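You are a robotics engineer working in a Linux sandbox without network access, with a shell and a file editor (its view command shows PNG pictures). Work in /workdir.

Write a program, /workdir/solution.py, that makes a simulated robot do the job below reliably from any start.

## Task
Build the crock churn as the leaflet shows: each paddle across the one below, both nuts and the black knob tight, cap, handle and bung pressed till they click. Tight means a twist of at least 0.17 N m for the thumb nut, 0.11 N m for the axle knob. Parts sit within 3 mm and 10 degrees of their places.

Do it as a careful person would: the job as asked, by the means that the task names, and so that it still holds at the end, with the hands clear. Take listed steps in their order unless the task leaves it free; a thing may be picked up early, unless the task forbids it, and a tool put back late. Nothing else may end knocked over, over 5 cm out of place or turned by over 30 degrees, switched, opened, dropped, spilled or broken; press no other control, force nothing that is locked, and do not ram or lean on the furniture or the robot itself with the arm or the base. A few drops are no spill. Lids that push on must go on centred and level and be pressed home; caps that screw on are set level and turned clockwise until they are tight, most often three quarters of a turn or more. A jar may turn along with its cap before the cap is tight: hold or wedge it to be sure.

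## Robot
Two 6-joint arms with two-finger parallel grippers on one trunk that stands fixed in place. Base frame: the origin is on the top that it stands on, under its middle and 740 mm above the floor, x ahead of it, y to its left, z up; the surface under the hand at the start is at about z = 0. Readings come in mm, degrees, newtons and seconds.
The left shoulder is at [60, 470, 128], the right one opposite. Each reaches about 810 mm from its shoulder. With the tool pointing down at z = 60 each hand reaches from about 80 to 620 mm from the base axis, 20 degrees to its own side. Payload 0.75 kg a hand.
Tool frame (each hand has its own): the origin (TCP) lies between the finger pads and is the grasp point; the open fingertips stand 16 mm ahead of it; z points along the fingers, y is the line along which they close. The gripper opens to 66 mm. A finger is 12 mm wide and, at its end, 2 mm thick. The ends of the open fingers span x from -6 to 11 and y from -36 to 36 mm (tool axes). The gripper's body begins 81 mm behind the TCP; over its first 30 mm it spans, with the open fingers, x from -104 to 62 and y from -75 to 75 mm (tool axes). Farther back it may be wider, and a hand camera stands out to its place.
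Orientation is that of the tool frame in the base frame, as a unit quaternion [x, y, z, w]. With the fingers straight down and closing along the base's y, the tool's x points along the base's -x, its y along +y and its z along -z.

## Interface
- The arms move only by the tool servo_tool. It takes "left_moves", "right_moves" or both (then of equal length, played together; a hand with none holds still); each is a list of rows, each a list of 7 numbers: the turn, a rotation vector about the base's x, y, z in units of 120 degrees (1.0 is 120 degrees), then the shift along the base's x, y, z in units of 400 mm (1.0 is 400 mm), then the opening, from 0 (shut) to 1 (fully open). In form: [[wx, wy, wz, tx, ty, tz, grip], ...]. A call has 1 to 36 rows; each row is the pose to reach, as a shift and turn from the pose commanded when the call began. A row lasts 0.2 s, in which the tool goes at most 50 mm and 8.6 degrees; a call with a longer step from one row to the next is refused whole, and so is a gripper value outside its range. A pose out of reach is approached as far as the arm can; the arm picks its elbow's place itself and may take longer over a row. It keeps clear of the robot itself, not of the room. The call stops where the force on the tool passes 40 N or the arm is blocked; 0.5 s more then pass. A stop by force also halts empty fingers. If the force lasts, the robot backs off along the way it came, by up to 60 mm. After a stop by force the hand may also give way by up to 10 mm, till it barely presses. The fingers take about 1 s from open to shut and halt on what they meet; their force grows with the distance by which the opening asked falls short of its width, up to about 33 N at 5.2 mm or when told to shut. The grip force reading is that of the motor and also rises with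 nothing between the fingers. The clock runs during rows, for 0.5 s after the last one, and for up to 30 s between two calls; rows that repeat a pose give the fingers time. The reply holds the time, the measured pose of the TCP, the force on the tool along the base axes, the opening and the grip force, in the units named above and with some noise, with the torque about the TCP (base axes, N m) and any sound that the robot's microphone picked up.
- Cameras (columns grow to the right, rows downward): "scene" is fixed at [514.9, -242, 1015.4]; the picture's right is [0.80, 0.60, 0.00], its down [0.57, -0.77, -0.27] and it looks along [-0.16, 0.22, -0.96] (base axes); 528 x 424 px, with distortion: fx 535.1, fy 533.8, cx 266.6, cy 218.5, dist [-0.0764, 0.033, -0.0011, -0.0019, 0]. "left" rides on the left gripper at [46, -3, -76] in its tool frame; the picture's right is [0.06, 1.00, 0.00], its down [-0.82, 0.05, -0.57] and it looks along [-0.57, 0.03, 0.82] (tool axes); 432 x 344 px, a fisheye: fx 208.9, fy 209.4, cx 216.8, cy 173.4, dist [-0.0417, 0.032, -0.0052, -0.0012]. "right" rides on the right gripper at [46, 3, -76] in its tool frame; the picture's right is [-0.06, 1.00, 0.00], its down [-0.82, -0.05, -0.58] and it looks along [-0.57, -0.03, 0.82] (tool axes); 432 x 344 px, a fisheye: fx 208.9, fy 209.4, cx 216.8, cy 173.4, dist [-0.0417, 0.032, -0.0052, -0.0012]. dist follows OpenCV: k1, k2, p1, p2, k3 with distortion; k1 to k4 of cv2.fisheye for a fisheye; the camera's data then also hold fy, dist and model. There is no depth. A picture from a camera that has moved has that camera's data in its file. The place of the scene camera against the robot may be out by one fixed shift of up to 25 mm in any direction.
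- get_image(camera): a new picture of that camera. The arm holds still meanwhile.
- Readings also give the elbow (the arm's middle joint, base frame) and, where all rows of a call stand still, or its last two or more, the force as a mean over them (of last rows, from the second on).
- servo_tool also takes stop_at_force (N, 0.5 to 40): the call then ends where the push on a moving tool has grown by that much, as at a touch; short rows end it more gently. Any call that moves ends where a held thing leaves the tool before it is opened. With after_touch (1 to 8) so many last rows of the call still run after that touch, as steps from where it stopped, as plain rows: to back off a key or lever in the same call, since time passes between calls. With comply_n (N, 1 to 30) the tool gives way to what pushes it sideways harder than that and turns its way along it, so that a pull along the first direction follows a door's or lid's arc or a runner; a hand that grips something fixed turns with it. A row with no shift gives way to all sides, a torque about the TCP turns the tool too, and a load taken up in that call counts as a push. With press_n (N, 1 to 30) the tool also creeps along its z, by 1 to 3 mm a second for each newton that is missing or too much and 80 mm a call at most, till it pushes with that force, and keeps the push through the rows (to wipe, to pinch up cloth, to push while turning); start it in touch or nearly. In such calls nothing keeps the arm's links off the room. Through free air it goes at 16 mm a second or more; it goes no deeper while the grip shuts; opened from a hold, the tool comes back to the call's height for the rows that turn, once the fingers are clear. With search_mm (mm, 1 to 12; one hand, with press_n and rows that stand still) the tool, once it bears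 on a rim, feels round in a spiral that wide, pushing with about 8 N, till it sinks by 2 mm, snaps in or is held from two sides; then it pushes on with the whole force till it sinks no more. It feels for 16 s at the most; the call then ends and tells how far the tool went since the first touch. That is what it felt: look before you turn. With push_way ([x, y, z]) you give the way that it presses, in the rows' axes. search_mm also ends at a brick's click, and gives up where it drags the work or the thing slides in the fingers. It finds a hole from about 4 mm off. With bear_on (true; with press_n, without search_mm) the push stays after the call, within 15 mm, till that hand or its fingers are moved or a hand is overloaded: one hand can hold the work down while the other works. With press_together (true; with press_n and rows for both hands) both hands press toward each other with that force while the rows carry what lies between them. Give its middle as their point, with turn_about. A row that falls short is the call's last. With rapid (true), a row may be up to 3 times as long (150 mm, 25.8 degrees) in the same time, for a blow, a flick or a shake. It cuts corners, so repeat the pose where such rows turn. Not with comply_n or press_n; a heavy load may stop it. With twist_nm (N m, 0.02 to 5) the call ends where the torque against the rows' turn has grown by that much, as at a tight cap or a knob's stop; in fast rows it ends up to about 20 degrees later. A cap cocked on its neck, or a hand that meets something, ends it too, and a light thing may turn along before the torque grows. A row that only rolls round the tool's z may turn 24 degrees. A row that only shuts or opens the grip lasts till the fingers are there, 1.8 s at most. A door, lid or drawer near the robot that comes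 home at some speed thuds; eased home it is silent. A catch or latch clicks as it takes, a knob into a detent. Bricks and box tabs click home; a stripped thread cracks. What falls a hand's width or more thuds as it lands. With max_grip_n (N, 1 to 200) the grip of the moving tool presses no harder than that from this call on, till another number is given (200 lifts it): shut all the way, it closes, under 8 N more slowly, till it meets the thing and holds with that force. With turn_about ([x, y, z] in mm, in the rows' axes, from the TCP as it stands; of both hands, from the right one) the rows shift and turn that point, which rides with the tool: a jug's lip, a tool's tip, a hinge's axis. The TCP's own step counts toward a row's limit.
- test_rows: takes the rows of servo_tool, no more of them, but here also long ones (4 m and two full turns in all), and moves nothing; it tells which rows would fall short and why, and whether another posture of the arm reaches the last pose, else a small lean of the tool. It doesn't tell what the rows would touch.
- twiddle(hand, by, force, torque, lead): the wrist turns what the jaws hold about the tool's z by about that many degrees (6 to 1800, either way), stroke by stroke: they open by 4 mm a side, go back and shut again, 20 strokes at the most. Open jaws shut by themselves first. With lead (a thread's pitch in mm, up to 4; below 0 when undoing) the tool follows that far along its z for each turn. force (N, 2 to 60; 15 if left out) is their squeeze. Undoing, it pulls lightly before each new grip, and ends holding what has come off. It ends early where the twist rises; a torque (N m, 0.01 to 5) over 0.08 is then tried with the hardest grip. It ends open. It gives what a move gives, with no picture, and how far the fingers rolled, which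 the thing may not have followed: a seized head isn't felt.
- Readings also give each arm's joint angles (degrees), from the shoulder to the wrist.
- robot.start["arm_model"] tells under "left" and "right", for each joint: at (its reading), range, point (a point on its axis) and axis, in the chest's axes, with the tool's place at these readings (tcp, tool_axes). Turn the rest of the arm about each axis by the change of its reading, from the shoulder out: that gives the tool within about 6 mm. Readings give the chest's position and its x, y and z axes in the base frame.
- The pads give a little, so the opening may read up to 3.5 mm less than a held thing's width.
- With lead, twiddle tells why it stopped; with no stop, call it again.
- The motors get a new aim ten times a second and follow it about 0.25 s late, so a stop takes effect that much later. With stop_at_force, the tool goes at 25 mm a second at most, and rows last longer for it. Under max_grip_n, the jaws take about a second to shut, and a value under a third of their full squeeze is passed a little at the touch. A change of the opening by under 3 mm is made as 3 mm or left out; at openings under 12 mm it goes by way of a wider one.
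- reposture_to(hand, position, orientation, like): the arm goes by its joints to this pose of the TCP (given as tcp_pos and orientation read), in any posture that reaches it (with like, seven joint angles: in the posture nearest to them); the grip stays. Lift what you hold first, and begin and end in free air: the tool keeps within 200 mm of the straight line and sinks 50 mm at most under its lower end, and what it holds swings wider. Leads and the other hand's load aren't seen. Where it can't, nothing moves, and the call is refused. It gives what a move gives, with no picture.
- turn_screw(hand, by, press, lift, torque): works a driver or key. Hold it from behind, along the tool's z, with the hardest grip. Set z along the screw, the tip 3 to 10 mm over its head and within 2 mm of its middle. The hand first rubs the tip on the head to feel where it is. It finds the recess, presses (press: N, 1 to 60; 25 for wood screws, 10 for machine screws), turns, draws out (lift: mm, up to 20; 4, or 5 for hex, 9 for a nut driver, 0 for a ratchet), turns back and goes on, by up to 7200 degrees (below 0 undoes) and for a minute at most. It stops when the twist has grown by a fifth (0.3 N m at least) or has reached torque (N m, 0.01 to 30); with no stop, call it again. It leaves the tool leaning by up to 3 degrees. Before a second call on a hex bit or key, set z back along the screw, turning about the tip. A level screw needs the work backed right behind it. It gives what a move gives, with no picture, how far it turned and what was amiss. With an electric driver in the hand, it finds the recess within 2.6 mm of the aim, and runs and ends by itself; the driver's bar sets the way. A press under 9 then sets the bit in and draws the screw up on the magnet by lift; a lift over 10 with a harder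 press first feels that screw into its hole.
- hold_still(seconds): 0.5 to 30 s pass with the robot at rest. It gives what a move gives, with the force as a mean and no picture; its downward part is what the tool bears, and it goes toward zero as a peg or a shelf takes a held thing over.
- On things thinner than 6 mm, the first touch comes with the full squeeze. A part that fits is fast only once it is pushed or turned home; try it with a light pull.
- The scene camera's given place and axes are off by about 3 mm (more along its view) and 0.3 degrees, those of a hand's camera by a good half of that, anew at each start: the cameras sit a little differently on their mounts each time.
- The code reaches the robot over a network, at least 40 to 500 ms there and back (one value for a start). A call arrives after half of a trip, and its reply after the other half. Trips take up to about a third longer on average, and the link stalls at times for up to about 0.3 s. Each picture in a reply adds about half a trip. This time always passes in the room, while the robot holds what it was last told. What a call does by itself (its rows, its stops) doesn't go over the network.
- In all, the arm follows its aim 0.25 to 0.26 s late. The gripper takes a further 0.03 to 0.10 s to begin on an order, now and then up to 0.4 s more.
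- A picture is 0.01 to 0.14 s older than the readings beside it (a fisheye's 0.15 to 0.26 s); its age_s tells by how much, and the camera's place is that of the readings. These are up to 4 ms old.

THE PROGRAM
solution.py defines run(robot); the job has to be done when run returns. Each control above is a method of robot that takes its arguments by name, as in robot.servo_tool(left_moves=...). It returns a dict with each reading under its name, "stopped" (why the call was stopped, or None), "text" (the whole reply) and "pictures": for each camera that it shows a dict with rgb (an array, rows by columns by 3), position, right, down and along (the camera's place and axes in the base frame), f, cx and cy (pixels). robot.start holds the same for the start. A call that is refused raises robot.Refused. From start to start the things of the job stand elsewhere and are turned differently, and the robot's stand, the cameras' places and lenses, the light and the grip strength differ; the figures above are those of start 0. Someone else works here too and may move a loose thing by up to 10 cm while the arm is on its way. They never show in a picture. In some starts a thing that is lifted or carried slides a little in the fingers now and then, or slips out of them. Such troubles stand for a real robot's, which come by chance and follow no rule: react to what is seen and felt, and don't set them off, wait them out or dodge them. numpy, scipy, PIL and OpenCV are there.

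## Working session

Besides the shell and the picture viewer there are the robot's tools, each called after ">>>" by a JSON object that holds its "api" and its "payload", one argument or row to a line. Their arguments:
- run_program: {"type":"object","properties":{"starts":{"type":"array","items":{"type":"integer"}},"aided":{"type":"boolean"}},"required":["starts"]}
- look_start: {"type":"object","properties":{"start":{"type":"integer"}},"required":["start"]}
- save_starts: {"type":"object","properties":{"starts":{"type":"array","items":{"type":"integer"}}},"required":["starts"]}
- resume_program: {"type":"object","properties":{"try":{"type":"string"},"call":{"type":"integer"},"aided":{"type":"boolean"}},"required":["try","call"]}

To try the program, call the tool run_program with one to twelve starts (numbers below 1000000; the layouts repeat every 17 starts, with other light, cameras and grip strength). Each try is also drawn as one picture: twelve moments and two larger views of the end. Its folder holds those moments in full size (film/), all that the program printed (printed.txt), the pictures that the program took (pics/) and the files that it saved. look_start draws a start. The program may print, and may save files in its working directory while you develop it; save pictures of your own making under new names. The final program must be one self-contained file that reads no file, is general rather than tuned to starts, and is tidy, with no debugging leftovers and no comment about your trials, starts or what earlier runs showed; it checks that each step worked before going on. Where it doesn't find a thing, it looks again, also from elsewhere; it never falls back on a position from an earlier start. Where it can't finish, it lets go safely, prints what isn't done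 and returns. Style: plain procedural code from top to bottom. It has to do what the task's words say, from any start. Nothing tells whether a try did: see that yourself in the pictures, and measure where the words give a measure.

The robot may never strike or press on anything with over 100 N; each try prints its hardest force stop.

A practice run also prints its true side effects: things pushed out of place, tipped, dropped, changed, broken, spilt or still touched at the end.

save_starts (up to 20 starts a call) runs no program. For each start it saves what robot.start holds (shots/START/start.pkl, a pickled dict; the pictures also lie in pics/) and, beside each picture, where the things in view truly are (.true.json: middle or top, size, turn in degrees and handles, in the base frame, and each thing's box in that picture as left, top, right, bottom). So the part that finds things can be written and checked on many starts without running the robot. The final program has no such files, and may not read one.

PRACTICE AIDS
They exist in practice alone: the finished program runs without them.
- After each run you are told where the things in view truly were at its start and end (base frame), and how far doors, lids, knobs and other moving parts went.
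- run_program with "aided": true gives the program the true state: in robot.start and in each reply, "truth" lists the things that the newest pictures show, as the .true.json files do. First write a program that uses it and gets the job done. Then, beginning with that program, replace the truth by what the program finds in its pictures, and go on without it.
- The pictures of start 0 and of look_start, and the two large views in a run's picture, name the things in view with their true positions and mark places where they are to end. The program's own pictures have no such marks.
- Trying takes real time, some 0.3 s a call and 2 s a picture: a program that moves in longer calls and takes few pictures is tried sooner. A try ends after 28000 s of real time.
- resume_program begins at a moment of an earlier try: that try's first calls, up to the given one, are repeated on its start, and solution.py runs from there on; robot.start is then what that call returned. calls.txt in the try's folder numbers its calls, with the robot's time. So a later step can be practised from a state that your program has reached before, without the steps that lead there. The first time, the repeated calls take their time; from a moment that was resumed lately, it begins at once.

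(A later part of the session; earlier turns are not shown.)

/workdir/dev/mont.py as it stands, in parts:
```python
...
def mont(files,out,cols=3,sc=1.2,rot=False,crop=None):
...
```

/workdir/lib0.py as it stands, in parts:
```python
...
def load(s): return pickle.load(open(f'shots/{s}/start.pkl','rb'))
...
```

```bash
cd /workdir && cat dev/vis0.py dev/spy.py dev/e5.py lib0.py dev/mont.py
```

```text
import numpy as np, cv2, pickle
from scipy.spatial.transform import Rotation as Rot
from scipy.optimize import least_squares
def rv(R): return Rot.from_matrix(R).as_rotvec()
def ex(w): return Rot.from_rotvec(w).as_matrix()
def campose(pic): return np.array(pic['position'],float), Rot.from_matrix(np.column_stack([pic['right'],pic['down'],pic['along']])).as_matrix()
def proj(pic,X):
    "camera-frame points to pixels"
    k=pic['dist']; x,y,z=X[...,0],X[...,1],X[...,2]
    if pic['model']=='fisheye':
        r=np.hypot(x,y)+1e-9; t=np.arctan2(r,z); t2=t*t
        s=t*(1+t2*(k[0]+t2*(k[1]+t2*(k[2]+t2*k[3]))))/r
        a,b=x*s,y*s
    else:
        x=x/z;y=y/z;r=x*x+y*y; s=1+r*(k[0]+r*(k[1]+r*k[4]))
        a=x*s+2*k[2]*x*y+k[3]*(r+2*x*x); b=y*s+k[2]*(r+2*y*y)+2*k[3]*x*y
    return np.stack([pic['f']*a+pic['cx'],pic['fy']*b+pic['cy']],-1)
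def ray(pic,uv):
    uv=np.atleast_2d(np.asarray(uv,float)); k=pic['dist']
    a=(uv[:,0]-pic['cx'])/pic['f']; b=(uv[:,1]-pic['cy'])/pic['fy']
    if pic['model']=='fisheye':
        d=np.hypot(a,b)+1e-12; t=d.copy()
        for _ in range(12):
            t2=t*t; t=d/(1+t2*(k[0]+t2*(k[1]+t2*(k[2]+t2*k[3]))))
        return np.stack([a/d*np.sin(t),b/d*np.sin(t),np.cos(t)],-1)
    x,y=a.copy(),b.copy()
    for _ in range(10):
        r=x*x+y*y; s=1+r*(k[0]+r*(k[1]+r*k[4]))
        x,y=(a-2*k[2]*x*y-k[3]*(r+2*x*x))/s,(b-k[2]*(r+2*y*y)-2*k[3]*x*y)/s
    v=np.stack([x,y,np.ones_like(x)],-1); return v/np.linalg.norm(v,axis=1)[:,None]
def views(run):
    L=pickle.load(open(f'runs/{run}/log.pkl','rb')); out=[]; last=None
    for n,k,o in L:
        if 'left_tcp_pos' in o: last=o
        if n=='get_image': out.append((k['camera'],o['pictures'][k['camera']],last,o.get('truth')))
    return out
def ortho(pic,C,R,o,ex_,ey_,half,res):
    g=np.arange(-half,half,res)+res/2
    P=o+g[None,:,None]*ex_-g[:,None,None]*ey_
    uv=proj(pic,(P-C)@R).astype(np.float32)
    return cv2.remap(pic['rgb'],uv[...,0],uv[...,1],cv2.INTER_CUBIC)
def zoom(pic,box,sc,grid=10):
    x0,y0,x1,y1=box
    im=cv2.resize(pic['rgb'][y0:y1,x0:x1],None,fx=sc,fy=sc,interpolation=cv2.INTER_CUBIC)[...,::-1].copy()
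    if grid:
        for x in range((x0+grid-1)//grid*grid,x1,grid):
            X=int((x-x0+.5)*sc); cv2.line(im,(X,0),(X,8),(0,255,255),1)
            if x%(2*grid)==0: cv2.putText(im,str(x),(X-12,20),0,.4,(0,255,255),1)
        for y in range((y0+grid-1)//grid*grid,y1,grid):
            Y=int((y-y0+.5)*sc); cv2.line(im,(0,Y),(8,Y),(0,255,255),1)
            if y%(2*grid)==0: cv2.putText(im,str(y),(10,Y+4),0,.4,(0,255,255),1)
    return im
def draw(im,uv,box,sc,col=(0,255,0),r=1):
    for u,v in np.atleast_2d(uv):
        if np.isfinite(u) and abs(u)<2000 and abs(v)<2000: cv2.circle(im,(int(round((u-box[0]+.5)*sc-.5)),int(round((v-box[1]+.5)*sc-.5))),r,col,-1)
def tile(ims,cols):
    H=max(i.shape[0] for i in ims); W=max(i.shape[1] for i in ims)
    ims=[cv2.copyMakeBorder(i,0,H-i.shape[0],0,W-i.shape[1],0) for i in ims]
    while len(ims)%cols: ims.append(ims[0]*0)
    return np.vstack([np.hstack(ims[i:i+cols]) for i in range(0,len(ims),cols)])
from scipy.ndimage import map_coordinates
def circle(x,y,z,r,n=24,a0=0,a1=360):
    a=np.radians(np.linspace(a0,a1,n,endpoint=(a1-a0<360)))
    return np.stack([x+r*np.cos(a),y+r*np.sin(a),z+0*a,-np.sin(a),np.cos(a),0*a],1)
def seg(a,b,n=8):
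    a=np.array(a,float); b=np.array(b,float); t=(np.arange(n)+.5)/n
    return np.hstack([a+t[:,None]*(b-a),np.tile((b-a)/np.linalg.norm(b-a),(n,1))])
def edges(pic,uv,nrm,rad,dark=None):
    img=pic['rgb'].astype(np.float32)
    s=np.arange(-rad-1,rad+1.01,.5); tan=np.stack([-nrm[:,1],nrm[:,0]],1)
    prof=0
    for t in (-1,0,1):
        q=(uv[:,None]+s[None,:,None]*nrm[:,None]+t*tan[:,None]).astype(np.float32)
        prof=prof+cv2.remap(img,q[...,0],q[...,1],cv2.INTER_CUBIC)/3
    g=np.linalg.norm(prof[:,2:]-prof[:,:-2],axis=2); s=s[1:-1]
    pk=(g[:,1:-1]>=g[:,:-2])&(g[:,1:-1]>g[:,2:])
    sc=np.where(pk,g[:,1:-1]*np.exp(-.5*(s[1:-1]/rad)**2),0); i=sc.argmax(1)+1; k=np.arange(len(uv))
    a,b,c=g[k,i-1],g[k,i],g[k,i+1]
    d=s[i]+.25*(a-c)/(a-2*b+c-1e-9)
    ok=(sc.max(1)>8)&(uv[:,0]>rad)&(uv[:,1]>rad)&(uv[:,0]<img.shape[1]-rad)&(uv[:,1]<img.shape[0]-rad)
    if dark is not None:
        u=np.clip(uv.round().astype(int),0,[img.shape[1]-1,img.shape[0]-1]); ok&=~dark[u[:,1],u[:,0]]
    return d,ok
def fingermask(pic):
    g=cv2.blur(pic['rgb'].max(2),(3,3))<60
    n,lab,st,_=cv2.connectedComponentsWithStats(g.astype(np.uint8))
    m=np.isin(lab,[i for i in range(1,n) if st[i,4]>2500])
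    return cv2.dilate(m.astype(np.uint8),np.ones((9,9)))>0
def bundle(model,par,free,pics,poses,rads=(6,4,2.5,2,1.5),prior=0):
    "poses: (t,R) of the object in each camera"
    masks=[fingermask(p) for p in pics]
    x=np.concatenate([[par[k] for k in free],np.zeros(6*len(pics))]); nf=len(free)
    def un(x):
        p=dict(par); p.update(zip(free,x[:nf]))
        return p,[(t+x[nf+6*i:nf+6*i+3],ex(x[nf+6*i+3:nf+6*i+6]/100)@R) for i,(t,R) in enumerate(poses)]
    for rad in rads:
        p,ps=un(x); obs=[]
        for pic,(t,R),m in zip(pics,ps,masks):
            M=model(p,-t@R)
            uv=proj(pic,M[:,:3]@R.T+t); tn=proj(pic,(M[:,:3]+.1*M[:,3:6])@R.T+t)-uv; tn/=np.linalg.norm(tn,axis=1)[:,None]+1e-12
            n=np.stack([tn[:,1],-tn[:,0]],1); d,ok=edges(pic,uv,n,rad,m)
            if M.shape[1]>6: ok&=M[:,6]>0
            obs.append((uv+d[:,None]*n,n,ok))
        def res(x):
            p,ps=un(x); out=[]
            for pic,(t,R),(e,n,ok) in zip(pics,ps,obs):
                M=model(p,-t@R); out.append((((proj(pic,M[:,:3]@R.T+t)-e)*n).sum(1))[ok])
            out.append(x[nf:]*prior); out.append((x[:nf]-[par[k] for k in free])*.02)
            return np.concatenate(out)
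        r=least_squares(res,x,loss='cauchy',f_scale=rad/5,max_nfev=12); x=r.x
    print('median res',np.median(np.abs(r.fun)))
    return un(x)+(obs,)
def show(model,p,pics,ps,sc=2.5,cols=3,out='pics/a.png',half=None):
    ims=[]
    for pic,(t,R) in zip(pics,ps):
        M=model(p,-t@R)
        if M.shape[1]>6: M=M[M[:,6]>0]
        uv=proj(pic,M[:,:3]@R.T+t); c=(uv.min(0)+uv.max(0))/2; hw=half or 100
        x0=int(np.clip(c[0]-hw,0,pic['rgb'].shape[1]-2*hw)); y0=int(np.clip(c[1]-hw,0,pic['rgb'].shape[0]-2*hw)); box=(x0,y0,x0+2*hw,y0+2*hw)
        im=zoom(pic,box,sc,0); draw(im,uv,box,sc); ims.append(im)
    cv2.imwrite(out,tile(ims,cols))
import pickle, os, time
LOG=[]
class Spy:
    def __init__(s, r):
        s.r=r; s.start=r.start; s.Refused=r.Refused
        LOG.append(('start',{},r.start))
    def __getattr__(s, n):
        f=getattr(s.r,n)
        def g(**k):
            o=f(**k); LOG.append((n,k,o)); return o
        return g
def dump():
    pickle.dump(LOG,open('log.pkl','wb'))
np.set_printoptions(suppress=True,precision=2,linewidth=200)
def go(h,p,R,step=45,**k):
    q=joints(h,p,R)
    if q[2]<.3: print('skip',h,p); return False
    r=follow(h,line(h,S[h]['q'],q,step),**k)
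    p0,R0=read_pose(r,h)
    print('go',h,p,(p0-p)@R,np.degrees(rotvec(R0@R.T))@R,r['stopped'],'lag',np.degrees(S[h]['lag'][:,0]),'j2 %.0f'%(78.7-np.degrees(q[1])))
    return True
def run(robot):
    robot=Spy(robot); S['robot']=robot
    for h in HANDS: new_arm(robot.start,h)
    cr=[t for t in robot.start['truth'] if t['name']=='churn crock'][0]
    c=np.array(cr['centre'])*[1,1,0]; Rb=about(2,np.radians(cr['yaw']))
    B=lambda x,y,z: c+Rb@np.array([x,y,z])
    b,o=('right','left') if cr['yaw']>90 else ('left','right')
    def look(h,x,y,z,roll=0,lean=0):
        p=B(x,y,z)
        if go(h,p,upright(h,p,np.radians(roll),np.radians(lean)),rest=3): robot.get_image(camera=h)
    def park(h):
        p=B(*((330,-60,260) if h=='left' else (-330,-30,260)))
        go(h,p,upright(h,p,0,.2))
    park('left'); park('right'); robot.get_image(camera='scene')
    for v in [(0,0,230,0,0),(0,0,150,0,0),(0,0,150,80,0),(0,0,150,160,0),(0,0,150,0,0),(0,0,150,-80,0),(0,0,150,-160,0),(0,0,150,0,0),(0,30,150,0,20),(0,-20,170,0,-10),(50,20,140,-30,0),(-50,20,140,30,0)]: look(b,*v)
    look(b,0,0,230); park(b)
    s=1 if o=='left' else -1
    for v in [(60*s,0,220,0,10),(40*s,0,150,0,10),(70*s,0,150,70,0),(70*s,0,150,-70,0),(110*s,0,160,0,25)]: look(o,*v)
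    look(o,100*s,0,220,0,10); park(o)
    for v in [(-240,-60,200,0,10),(-240,30,170,0,0),(-240,30,100,0,0),(-240,20,100,70,0),(-240,20,100,-70,0),(-240,-60,90,0,20),(-180,-85,60,0,15),(-240,-60,200,0,10)]: look('right',*v)
    park('right')
    for v in [(240,-60,200,0,10),(270,30,120,0,0),(270,30,70,0,0),(270,10,70,-70,0),(230,-100,110,0,10),(145,-70,60,0,10),(207,-70,60,0,10),(207,-140,60,0,25),(270,-140,65,0,25),(300,-70,70,0,10),(300,-100,110,0,10),(330,-140,100,0,25),(200,0,170,0,0),(145,50,160,0,0),(145,50,160,70,0),(145,50,160,-70,0)]: look('left',*v)
    if b=='right':
        for v in [(215,10,150,0,0),(205,15,110,0,35),(215,10,150,0,0)]: look('left',*v)
    dump()
import pickle, json, numpy as np, cv2, glob, os
def load(s): return pickle.load(open(f'shots/{s}/start.pkl','rb'))
def truth(s):
    out={}
    L=[]
    for c in ['scene','left','right']:
        for t in json.load(open(f'shots/{s}/pics/000_{c}.true.json'))['things']:
            k=(t['name'],tuple(t['centre']))
            if k not in out: out[k]=t
    return list(out.values())
import sys,cv2,numpy as np,glob
def mont(files,out,cols=3,sc=1.2,rot=False,crop=None):
    ims=[]
    for f in files:
        im=cv2.imread(f)
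        if crop: im=im[crop[1]:crop[3],crop[0]:crop[2]]
        im=cv2.resize(im,None,fx=sc,fy=sc,interpolation=cv2.INTER_CUBIC)
        if rot: im=im[::-1,::-1].copy()
        cv2.putText(im,f.split('/')[-1][:-4],(3,14),0,.5,(0,255,255),1); ims.append(im)
    H=max(i.shape[0] for i in ims); W=max(i.shape[1] for i in ims)
    ims=[cv2.copyMakeBorder(i,0,H-i.shape[0],0,W-i.shape[1],0) for i in ims]
    while len(ims)%cols: ims.append(ims[0]*0)
    cv2.imwrite(out,np.vstack([np.hstack(ims[i:i+cols]) for i in range(0,len(ims),cols)]))
```

View /workdir/start0/pics/000_scene.png

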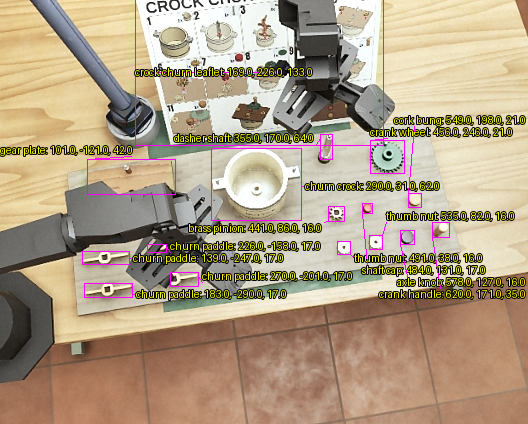

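```bash
cd /workdir && cat > dev/t.py <<'E'
import pickle,sys,numpy as np
np.set_printoptions(suppress=True,precision=1,linewidth=220)
for run in ['007_start8','007_start0']:
    L=pickle.load(open(f'runs/{run}/log.pkl','rb'))
    print(run,len(L))
    seen=set()
    for i,(n,k,o) in enumerate(L):
        if n=='servo_tool':
            ex=[kk for kk in o if not kk.startswith(('left_','right_')) and kk not in('time_s','stopped','text','pictures','truth','chest position','chest axes')]
            t=o['text']
            lines=[l for l in t.split('\n') if not l.startswith(('left_','right_','time_s','chest'))]
            if ex or o['stopped']: print(i,list(k)[0],len(list(k.values())[0]),ex,o['stopped'],lines)
E
python3 dev/t.py | cut -c1-500 | head -60; ls runs/004_start1/pics | head -50
```

```text
007_start8 99
1 left_moves 13 ["left joints allow a turn about the tool's z of"] None ["left joints allow a turn about the tool's z of: [170.0, -170.0]"]
3 right_moves 12 ["right joints allow a turn about the tool's z of"] None ["right joints allow a turn about the tool's z of: [170.0, -170.0]"]
5 right_moves 5 ["right joints allow a turn about the tool's z of"] None ["right joints allow a turn about the tool's z of: [170.0, -170.0]"]
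7 right_moves 15 ["right joints allow a turn about the tool's z of"] None ["right joints allow a turn about the tool's z of: [90.0, -250.0]"]
9 right_moves 15 ["right joints allow a turn about the tool's z of"] None ["right joints allow a turn about the tool's z of: [10.0, -330.0]"]
11 right_moves 15 ["right joints allow a turn about the tool's z of"] None ["right joints allow a turn about the tool's z of: [120.0, -230.0]"]
12 right_moves 11 ["right joints allow a turn about the tool's z of"] None ["right joints allow a turn about the tool's z of: [170.0, -170.0]"]
14 right_moves 15 ["right joints allow a turn about the tool's z of"] None ["right joints allow a turn about the tool's z of: [250.0, -90.0]"]
16 right_moves 15 ["right joints allow a turn about the tool's z of"] None ["right joints allow a turn about the tool's z of: [330.0, -10.0]"]
18 right_moves 15 ["right joints allow a turn about the tool's z of"] None ["right joints allow a turn about the tool's z of: [230.0, -120.0]"]
19 right_moves 11 ["right joints allow a turn about the tool's z of"] None ["right joints allow a turn about the tool's z of: [170.0, -170.0]"]
21 right_moves 7 ["right joints allow a turn about the tool's z of"] None ["right joints allow a turn about the tool's z of: [170.0, -170.0]"]
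23 right_moves 9 ["right joints allow a turn about the tool's z of"] None ["right joints allow a turn about the tool's z of: [170.0, -170.0]"]
25 right_moves 10 ["right joints allow a turn about the tool's z of"] None ["right joints allow a turn about the tool's z of: [200.0, -140.0]"]
27 right_moves 14 ["right joints allow a turn about the tool's z of"] None ["right joints allow a turn about the tool's z of: [140.0, -200.0]"]
29 right_moves 9 ["right joints allow a turn about the tool's z of"] None ["right joints allow a turn about the tool's z of: [170.0, -170.0]"]
31 left_moves 11 ["left joints allow a turn about the tool's z of"] None ["left joints allow a turn about the tool's z of: [170.0, -170.0]"]
33 left_moves 5 ['left hand out of reach, approached as far as the arm can', "left joints allow a turn about the tool's z of"] None ['left hand out of reach, approached as far as the arm can: row 1 (row 1: the arm would meet the other arm; short by 38.0 mm and 2.0 degrees)', "left joints allow a turn about the tool's z of: [170.0, -170.0]"]
35 left_moves 15 ['left hand out of reach, approached as far as the arm can', "left joints allow a turn about the tool's z of"] None ['left hand out of reach, approached as far as the arm can: row 1 (row 1: the arm would meet the other arm; short by 16.0 mm and 4.0 degrees)', "left joints allow a turn about the tool's z of: [170.0, -170.0]"]
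37 left_moves 18 ['left hand out of reach, approached as far as the arm can', "left joints allow a turn about the tool's z of"] None ['left hand out of reach, approached as far as the arm can: row 1 (row 1: the arm would meet the other arm; short by 3.0 mm and 7.0 degrees)', "left joints allow a turn about the tool's z of: [0.0, 0.0]"]
39 left_moves 11 ['left hand out of reach, approached as far as the arm can', "left joints allow a turn about the tool's z of"] None ['left hand out of reach, approached as far as the arm can: row 1 (row 1: the arm would meet the other arm; short by 7.0 mm and 7.0 degrees)', "left joints allow a turn about the tool's z of: [0.0, 0.0]"]
41 left_moves 5 ['left hand out of reach, approached as far as the arm can', "left joints allow a turn about the tool's z of"] None ['left hand out of reach, approached as far as the arm can: row 1 (row 1: the arm would meet the other arm; short by 12.0 mm and 1.0 degrees)', "left joints allow a turn about the tool's z of: [170.0, -170.0]"]
43 left_moves 11 ["left joints allow a turn about the tool's z of"] None ["left joints allow a turn about the tool's z of: [160.0, -190.0]"]
44 right_moves 10 ["right joints allow a turn about the tool's z of"] None ["right joints allow a turn about the tool's z of: [170.0, -170.0]"]
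46 right_moves 7 ["right joints allow a turn about the tool's z of"] None ["right joints allow a turn about the tool's z of: [170.0, -170.0]"]
48 right_moves 5 ["right joints allow a turn about the tool's z of"] None ["right joints allow a turn about the tool's z of: [170.0, -170.0]"]
50 right_moves 14 ["right joints allow a turn about the tool's z of"] None ["right joints allow a turn about the tool's z of: [100.0, -240.0]"]
52 right_moves 15 ["right joints allow a turn about the tool's z of"] None ["right joints allow a turn about the tool's z of: [210.0, -130.0]"]
53 right_moves 8 ["right joints allow a turn about the tool's z of"] None ["right joints allow a turn about the tool's z of: [240.0, -100.0]"]
55 right_moves 14 ["right joints allow a turn about the tool's z of"] None ["right joints allow a turn about the tool's z of: [170.0, -170.0]"]
57 right_moves 5 ["right joints allow a turn about the tool's z of"] None ["right joints allow a turn about the tool's z of: [170.0, -170.0]"]
59 right_moves 8 ["right joints allow a turn about the tool's z of"] None ["right joints allow a turn about the tool's z of: [170.0, -170.0]"]
61 left_moves 7 ["left joints allow a turn about the tool's z of"] None ["left joints allow a turn about the tool's z of: [170.0, -170.0]"]
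63 left_moves 7 ["left joints allow a turn about the tool's z of"] None ["left joints allow a turn about the tool's z of: [170.0, -180.0]"]
65 left_moves 7 ["left joints allow a turn about the tool's z of"] None ["left joints allow a turn about the tool's z of: [170.0, -170.0]"]
67 left_moves 14 ["left joints allow a turn about the tool's z of"] None ["left joints allow a turn about the tool's z of: [240.0, -100.0]"]
69 left_moves 13 ["left joints allow a turn about the tool's z of"] None ["left joints allow a turn about the tool's z of: [180.0, -170.0]"]
71 left_moves 7 ["left joints allow a turn about the tool's z of"] None ["left joints allow a turn about the tool's z of: [170.0, -170.0]"]
73 left_moves 4 ["left joints allow a turn about the tool's z of"] None ["left joints allow a turn about the tool's z of: [170.0, -170.0]"]
75 left_moves 7 ["left joints allow a turn about the tool's z of"] None ["left joints allow a turn about the tool's z of: [170.0, -170.0]"]
77 left_moves 5 ["left joints allow a turn about the tool's z of"] None ["left joints allow a turn about the tool's z of: [160.0, -180.0]"]
79 left_moves 7 ["left joints allow a turn about the tool's z of"] None ["left joints allow a turn about the tool's z of: [160.0, -190.0]"]
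81 left_moves 5 ["left joints allow a turn about the tool's z of"] None ["left joints allow a turn about the tool's z of: [160.0, -180.0]"]
83 left_moves 8 ["left joints allow a turn about the tool's z of"] None ["left joints allow a turn about the tool's z of: [150.0, -190.0]"]
85 left_moves 11 ["left joints allow a turn about the tool's z of", 'stops so far', 'stopped in row 6 (left hand)'] stopped in row 6 (left hand): the force on the tool passed its limit at 43 N (the readings are from after the stop); the commanded pose is now the measured one ["left joints allow a turn about the tool's z of: [150.0, -190.0]", 'stops so far: 1, the hardest at 43 N', 'stopped in row 6 (left hand): the force on the tool passed its limit at 43 N (the readings are from after the stop)
87 left_moves 13 ["left joints allow a turn about the tool's z of", 'stops so far', 'stopped in row 2 (left hand)'] stopped in row 2 (left hand): the force on the tool passed its limit at 49 N (the readings are from after the stop); the commanded pose is now the measured one ["left joints allow a turn about the tool's z of: [150.0, -190.0]", 'stops so far: 2, the hardest at 49 N', 'stopped in row 2 (left hand): the force on the tool passed its limit at 49 N (the readings are from after the stop)
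89 left_moves 23 ["left joints allow a turn about the tool's z of", 'stops so far', 'stopped in row 3 (left hand)'] stopped in row 3 (left hand): the force on the tool passed its limit at 54 N (the readings are from after the stop); the commanded pose is now the measured one ["left joints allow a turn about the tool's z of: [150.0, -190.0]", 'stops so far: 3, the hardest at 54 N', 'stopped in row 3 (left hand): the force on the tool passed its limit at 54 N (the readings are from after the stop)
91 left_moves 16 ["left joints allow a turn about the tool's z of", 'stops so far', 'stopped in row 3 (left hand)'] stopped in row 3 (left hand): the force on the tool passed its limit at 49 N (the readings are from after the stop); the commanded pose is now the measured one ["left joints allow a turn about the tool's z of: [160.0, -190.0]", 'stops so far: 4, the hardest at 54 N', 'stopped in row 3 (left hand): the force on the tool passed its limit at 49 N (the readings are from after the stop)
93 left_moves 8 ["left joints allow a turn about the tool's z of", 'stops so far', 'stopped in row 3 (left hand)'] stopped in row 3 (left hand): the force on the tool passed its limit at 48 N (the readings are from after the stop); the commanded pose is now the measured one ["left joints allow a turn about the tool's z of: [160.0, -190.0]", 'stops so far: 5, the hardest at 54 N', 'stopped in row 3 (left hand): the force on the tool passed its limit at 48 N (the readings are from after the stop);
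95 left_moves 9 ["left joints allow a turn about the tool's z of", 'stops so far'] None ["left joints allow a turn about the tool's z of: [140.0, -210.0]", 'stops so far: 5, the hardest at 54 N']
97 left_moves 11 ["left joints allow a turn about the tool's z of", 'stops so far'] None ["left joints allow a turn about the tool's z of: [0.0, -60.0]", 'stops so far: 5, the hardest at 54 N']
007_start0 95
1 right_moves 15 ["right joints allow a turn about the tool's z of"] None ["right joints allow a turn about the tool's z of: [170.0, -170.0]"]
3 left_moves 13 ["left joints allow a turn about the tool's z of"] None ["left joints allow a turn about the tool's z of: [170.0, -170.0]"]
5 left_moves 5 ["left joints allow a turn about the tool's z of"] None ["left joints allow a turn about the tool's z of: [170.0, -170.0]"]
7 left_moves 15 ["left joints allow a turn about the tool's z of"] None ["left joints allow a turn about the tool's z of: [90.0, -250.0]"]
9 left_moves 15 ["left joints allow a turn about the tool's z of"] None ["left joints allow a turn about the tool's z of: [10.0, -330.0]"]
11 left_moves 15 ["left joints allow a turn about the tool's z of"] None ["left joints allow a turn about the tool's z of: [120.0, -230.0]"]
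12 left_moves 11 ["left joints allow a turn about the tool's z of"] None ["left joints allow a turn about the tool's z of: [170.0, -170.0]"]
000_left.json
000_left.png
000_right.json
000_right.png
000_scene.json
000_scene.png
005_right.json
005_right.png
008_right.json
008_right.png
012_right.json
012_right.png
015_right.json
015_right.png
019_right.json
019_right.png
022_right.json
022_right.png
025_right.json
025_right.png
029_right.json
029_right.png
033_right.json
033_right.png
036_right.json
036_right.png
040_right.json
040_right.png
043_right.json
043_right.png
047_right.json
047_right.png
050_right.json
050_right.png
054_right.json
054_right.png
057_right.json
057_right.png
061_right.json
061_right.png
064_right.json
064_right.png
068_right.json
068_right.png
071_right.json
071_right.png
075_right.json
075_right.png
079_right.json
079_right.png
```

```bash
cd /workdir && cat runs/007_start0/printed.txt | cut -c1-200 | head -70; ls pics
```

```text
skip left [562.4 226.7 260. ]
go right [  82.34 -227.22  260.  ] [-0.94 -1.8  -6.75] [ 0.13  0.24 -0.06] None lag [ 0.36  0.23  1.42  0.05 -1.46  0.4 ] j2 -29
go left [290.  31. 230.] [ 0.35 -1.96  3.8 ] [-0.19  1.46  0.33] None lag [ 0.29  1.09  1.28 -0.19 -1.53 -0.08] j2 31
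go left [290.  31. 150.] [0.73 1.85 1.9 ] [ 0.61  0.57 -0.34] None lag [-0.04  1.29  1.38  0.27 -1.91 -0.08] j2 28
go left [290.  31. 150.] [ 0.37 -2.12  1.6 ] [-0.18  0.54  0.21] None lag [ 0.07  1.08  0.91 -0.01 -1.52 -0.03] j2 28
go left [290.  31. 150.] [-2.17 -0.6  -0.3 ] [ 0.11 -0.04 -0.15] None lag [ 0.09  0.86  0.57 -0.04 -1.45  0.08] j2 28
go left [290.  31. 150.] [ 0.61  1.   -0.3 ] [ 0.24  0.39 -0.08] None lag [ 0.02  0.92  0.69  0.04 -1.64  0.01] j2 28
go left [290.  31. 150.] [-1.    0.52 -0.2 ] [0.23 0.04 0.05] None lag [-0.04  0.84  0.56  0.06 -1.53 -0.05] j2 28
go left [290.  31. 150.] [ 1.46 -1.12 -0.2 ] [ 0.31  0.18 -0.13] None lag [-0.03  0.89  0.66 -0.01 -1.5  -0.  ] j2 28
go left [290.  31. 150.] [ 1.41 -1.4  -0.1 ] [0.08 0.35 0.33] None lag [ 0.01  0.88  0.64  0.02 -1.61 -0.07] j2 28
go left [268.42  51.84 150.  ] [-0.53  0.05 -3.21] [ 0.07 -0.39 -0.27] None lag [-0.03  0.44  0.53  0.1  -1.58  0.13] j2 9
go left [304.39  17.11 170.  ] [-1.28  0.68 -0.12] [-0.   -0.13  0.19] None lag [-0.1   0.93  1.46  0.06 -1.9  -0.18] j2 47
go left [310.35  80.86 140.  ] [2.85 1.5  2.9 ] [-0.06  0.25 -0.28] None lag [-0.11  0.61  0.49  0.06 -1.45  0.03] j2 22
go left [240.88   8.93 140.  ] [ 1.53 -1.73  0.3 ] [0.36 0.46 0.18] None lag [-0.09  0.59  0.42  0.12 -1.74 -0.05] j2 29
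go left [290.  31. 230.] [-4.21 -2.09 -0.3 ] [-0.04  0.16  0.08] None lag [ 0.12  2.05  2.99  0.08 -2.98  0.09] j2 31
skip left [562.4 226.7 260. ]
go right [248.32 -12.16 220.  ] [35.86 11.24 -5.92] [-0.05  1.12 -2.25] None lag [-0.92 -5.3  -7.3   0.25  0.58  1.04] j2 21
go right [262.21   2.23 150.  ] [ 30.14  11.89 -70.3 ] [-0.03 -1.3  -2.21] None lag [ -2.18 -13.63 -10.33   0.38  -2.5    1.57] j2 25
go right [241.37 -19.35 150.  ] [ 27.45 -16.07 -63.  ] [ -6.37  -6.04 -61.72] None lag [ -3.99 -23.42 -15.72  -0.25  -0.45  51.08] j2 26
go right [241.37 -19.35 150.  ] [ 10.89  23.61 -61.8 ] [ 2.27 -7.8  58.48] None lag [ -2.53 -32.77 -20.6   -2.55   0.83  18.96] j2 26
go right [213.59 -48.13 160.  ] [-33.29  -3.82 -40.09] [ 1.8  16.21  4.96] None lag [ -2.52 -24.74   0.24  -1.54 -28.79  14.25] j2 3
go right [220.53 -40.93 220.  ] [-2.4   0.29  9.97] [1.06 1.22 4.73] None lag [ -2.77 -23.96   0.61  -0.99 -28.97  11.53] j2 13
go right [  82.34 -227.22  260.  ] [-59.89  35.57 -71.22] [2.26 0.56 2.34] None lag [-11.96 -11.83  25.46   2.87 -41.84   0.94] j2 -29
go right [ 166.44 -183.32  200.  ] [108.32 -25.36 -29.76] [0.83 3.16 4.61] None lag [ -5.82 -25.47  14.09   2.7  -49.95   3.35] j2 -16
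go right [ 101.7 -120.8  170. ] [35.75 15.17 45.5 ] [-0.14 -3.65  1.3 ] None lag [ -8.21 -31.35   1.99   2.77 -38.47  -0.52] j2 -0
go right [ 101.7 -120.8  100. ] [38.15 -1.03 26.4 ] [-0.56  0.11 -0.65] None lag [ -7.88 -34.66  -6.46   2.24 -33.2    0.71] j2 4
go right [ 108.9  -127.75  100.  ] [ -1.23 -11.65  24.8 ] [-2.19  3.34 -1.34] None lag [ -5.49 -34.65 -10.72  -0.35 -28.46   4.63] j2 3
go right [ 108.9  -127.75  100.  ] [-6.   -9.55  9.5 ] [ 3.26  4.03 -2.09] None lag [ -7.31 -33.4  -10.65   3.1  -26.33   2.59] j2 3
go right [ 166.44 -183.32   90.  ] [-29.83 -19.13 -68.32] [2.54 0.49 1.78] None lag [ -5.17 -36.86  -2.9    4.88 -38.54   1.97] j2 -15
go right [ 226.11 -157.53   60.  ] [ 42.75 -17.56 -13.42] [ 2.19 -1.38 -0.16] None lag [ -3.16 -43.02  -9.9    7.2  -36.23   2.21] j2 -0
go right [ 166.44 -183.32  200.  ] [-56.76  19.45  46.97] [-3.25  2.77  1.33] None lag [ -4.33 -29.09  -1.76   4.08 -33.29   0.96] j2 -16
go right [  82.34 -227.22  260.  ] [-94.49  34.45 -56.35] [-0.86 -1.94 -3.21] None lag [-10.23 -15.84  24.57   4.53 -41.98  -1.8 ] j2 -29
go left [499.88 161.96 200.  ] [ 2.32  0.46 -0.51] [ 0.16 -0.16 -0.07] None lag [ 0.01  1.28  1.69  0.22 -2.38  0.03] j2 31
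go left [455.98 246.06 120.  ] [2.72 1.61 1.1 ] [-0.2  -0.3   0.32] None lag [-0.1   0.73  0.67  0.06 -1.55 -0.28] j2 21
go left [455.98 246.06  70.  ] [ 1.87 -0.1  -4.  ] [ 0.08 -0.61 -0.04] None lag [-0.11  0.18  0.1   0.1  -1.24 -0.29] j2 24
go left [470.36 232.17  70.  ] [1.36 2.22 4.1 ] [-0.62  0.02  0.04] None lag [-0.02  0.29 -0.19 -0.03 -1.17 -0.18] j2 27
go left [521.71 126.98 110.  ] [0.73 0.15 1.29] [ 0.28  0.35 -0.37] None lag [-0.13  0.49 -0.04  0.25 -1.45 -0.  ] j2 41
go left [441.08  86.68  60.  ] [-0.4  -1.6  -1.05] [ 0.03 -0.19  0.45] None lag [ 0.02  0.38 -0.09  0.25 -1.37 -0.21] j2 34
go left [484.15 131.28  60.  ] [0.66 3.66 1.31] [-0.18  0.21 -0.41] None lag [-0.17  0.46 -0.09  0.25 -1.4  -0.13] j2 35
go left [534.5   82.65  60.  ] [1.52 0.54 1.28] [-0.05  0.12 -0.07] None lag [-0.2   0.46 -0.36  0.24 -1.24 -0.08] j2 40
go left [578.27 127.97  65.  ] [-0.03  2.32  1.23] [0.02 0.17 0.  ] None lag [-0.35  0.67 -0.09  0.24 -1.4  -0.08] j2 42
go left [548.75 198.18  70.  ] [-2.26 -2.65  3.24] [-0.12  0.2   0.6 ] None lag [-0.06  1.39  0.8   0.07 -1.76 -0.22] j2 38
go left [570.33 177.34 110.  ] [-2.37  0.2  -1.71] [-0.02 -0.32 -0.05] None lag [-0.07  1.68  1.63  0.05 -2.07 -0.1 ] j2 45
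go left [619.94 171.13 100.  ] [ 3.91 -2.61 -1.05] [ 0.13  0.33 -0.04] None lag [ 0.11  0.98  0.32  0.05 -1.73 -0.1 ] j2 44
go left [428.93 174.87 170.  ] [-1.56  2.96 -3.9 ] [ 0.1  -0.76 -0.11] None lag [-0.23  0.74  0.62  0.12 -1.58 -0.37] j2 23
go left [354.76 170.04 160.  ] [-0.64 -2.11  0.1 ] [-0.09 -0.21  0.05] None lag [ 0.06  0.72  0.58  0.04 -1.41 -0.11] j2 13
go left [354.76 170.04 160.  ] [ 1.   -1.76 -2.5 ] [-0.    0.   -0.17] None lag [ 0.03  0.72  0.5   0.06 -1.55 -0.05] j2 13
go left [354.76 170.04 160.  ] [-0.12 -0.32 -2.1 ] [ 0.27 -0.18  0.13] None lag [ 0.04  0.62  0.54  0.06 -1.54 -0.08] j2 13
a.png
b.png
m0.png
m1.png
```

```bash
cd /workdir && python3 -c "
import sys,glob; sys.path.insert(0,'dev')
from mont import mont
f=sorted(glob.glob('runs/004_start1/pics/*.png'))[3:]
print(len(f)); mont(f,'pics/m0.png',cols=7,sc=.62)
f=sorted(glob.glob('runs/007_start0/pics/*left.png'))
print(len(f)); mont(f[13:],'pics/m1.png',cols=4,sc=1.05)
"; cat dev/ba1.py
```

```text
47
30
exec(open('dev/vis0.py').read())
np.set_printoptions(suppress=True,precision=2,linewidth=160)
V=views('004_start1')
c=np.array([322,-60,0.]); Rb=ex([0,0,np.radians(135)])
def plate(p,eye):
    w,y0,y1=83,p['y0'],p['y1']
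    return np.vstack([circle(0,0,0,p['rc']),circle(p['hx'],0,0,p['rh'],12),circle(-p['hx'],0,0,p['rh'],12),
      circle(0,p['by'],p['bz'],p['bo']),circle(0,p['by'],p['bz'],p['bi']),
      seg((-w,y0,0),(w,y0,0),20),seg((w,y0,0),(w,y1,0),14),seg((w,y1,0),(-w,y1,0),20),seg((-w,y1,0),(-w,y0,0),14)])
par=dict(y0=-59,y1=59,rc=7.5,hx=69,rh=3.7,by=-36,bz=16,bo=13,bi=9)
idx=[9,10,11,12,13,24]; pics=[V[i][1] for i in idx]
off={9:(-5,4),10:(-3,3),11:(-4,1),12:(-2,4),13:(0,3),24:(-6,4)}
poses=[]
for i in idx:
    C,R=campose(V[i][1]); poses.append(((c+Rb@[-240+off[i][0],30+off[i][1],32]-C)@R,R.T@Rb@ex([0,0,-.042])))
p,ps,obs=bundle(plate,par,list(par),pics,poses)
print({k:round(float(v),2) for k,v in p.items()})
def rep(idx,ps,o):
  for i,(t,R) in zip(idx,ps):
    h=V[i][0]; C,Rc=campose(V[i][1]); Rt=Rb@R.T; Ct=c+Rb@o-Rt@t
    tcp=np.array(V[i][2][h+'_tcp_pos']); tt=Ct+Rt@Rc.T@(tcp-C)
    print(i,h,'tcp true-read',tt-tcp,'rot',np.degrees(rv(Rt@Rc.T)),V[i][2][h+'_joint angles'])
rep(idx,ps,np.array([-240,30,32]))
show(plate,p,pics,ps,2.1,half=125)
def crock(p,eye):
    L=[circle(0,0,0,p['ro'],60),circle(0,0,0,p['ri'],60),circle(0,0,p['bz'],p['bo'],16),circle(0,0,p['bz'],p['bi'],10)]
    for s in (-1,1):
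        L+=[seg((s*81,-p['lw'],p['lz']),(s*81,p['lw'],p['lz']),6),seg((s*61,-p['lw'],p['lz']),(s*80,-p['lw'],p['lz']),5),seg((s*61,p['lw'],p['lz']),(s*80,p['lw'],p['lz']),5)]
    return np.vstack(L)
par=dict(ro=58,ri=50,bz=-62,bo=10,bi=4,lw=11,lz=0)
idx=[18,19,20,21,22,26]; pics=[V[i][1] for i in idx]
off={18:(-6,-2),19:(-4,-3),20:(-2,-2),21:(-6,1),22:(-2,-4),26:(6,0)}
poses=[]
for i in idx:
    C,R=campose(V[i][1]); poses.append(((c+Rb@[off[i][0],off[i][1],90]-C)@R,R.T@Rb@ex([0,0,-.042 if i<26 else .08])))
p,ps,obs=bundle(crock,par,list(par),pics,poses)
print({k:round(float(v),2) for k,v in p.items()})
rep(idx,ps,np.array([0,0,90]))
show(crock,p,pics,ps,2.1,half=125,out='pics/b.png')
pickle.dump((idx,ps),open('/tmp/crock_ps.pkl','wb'))
```

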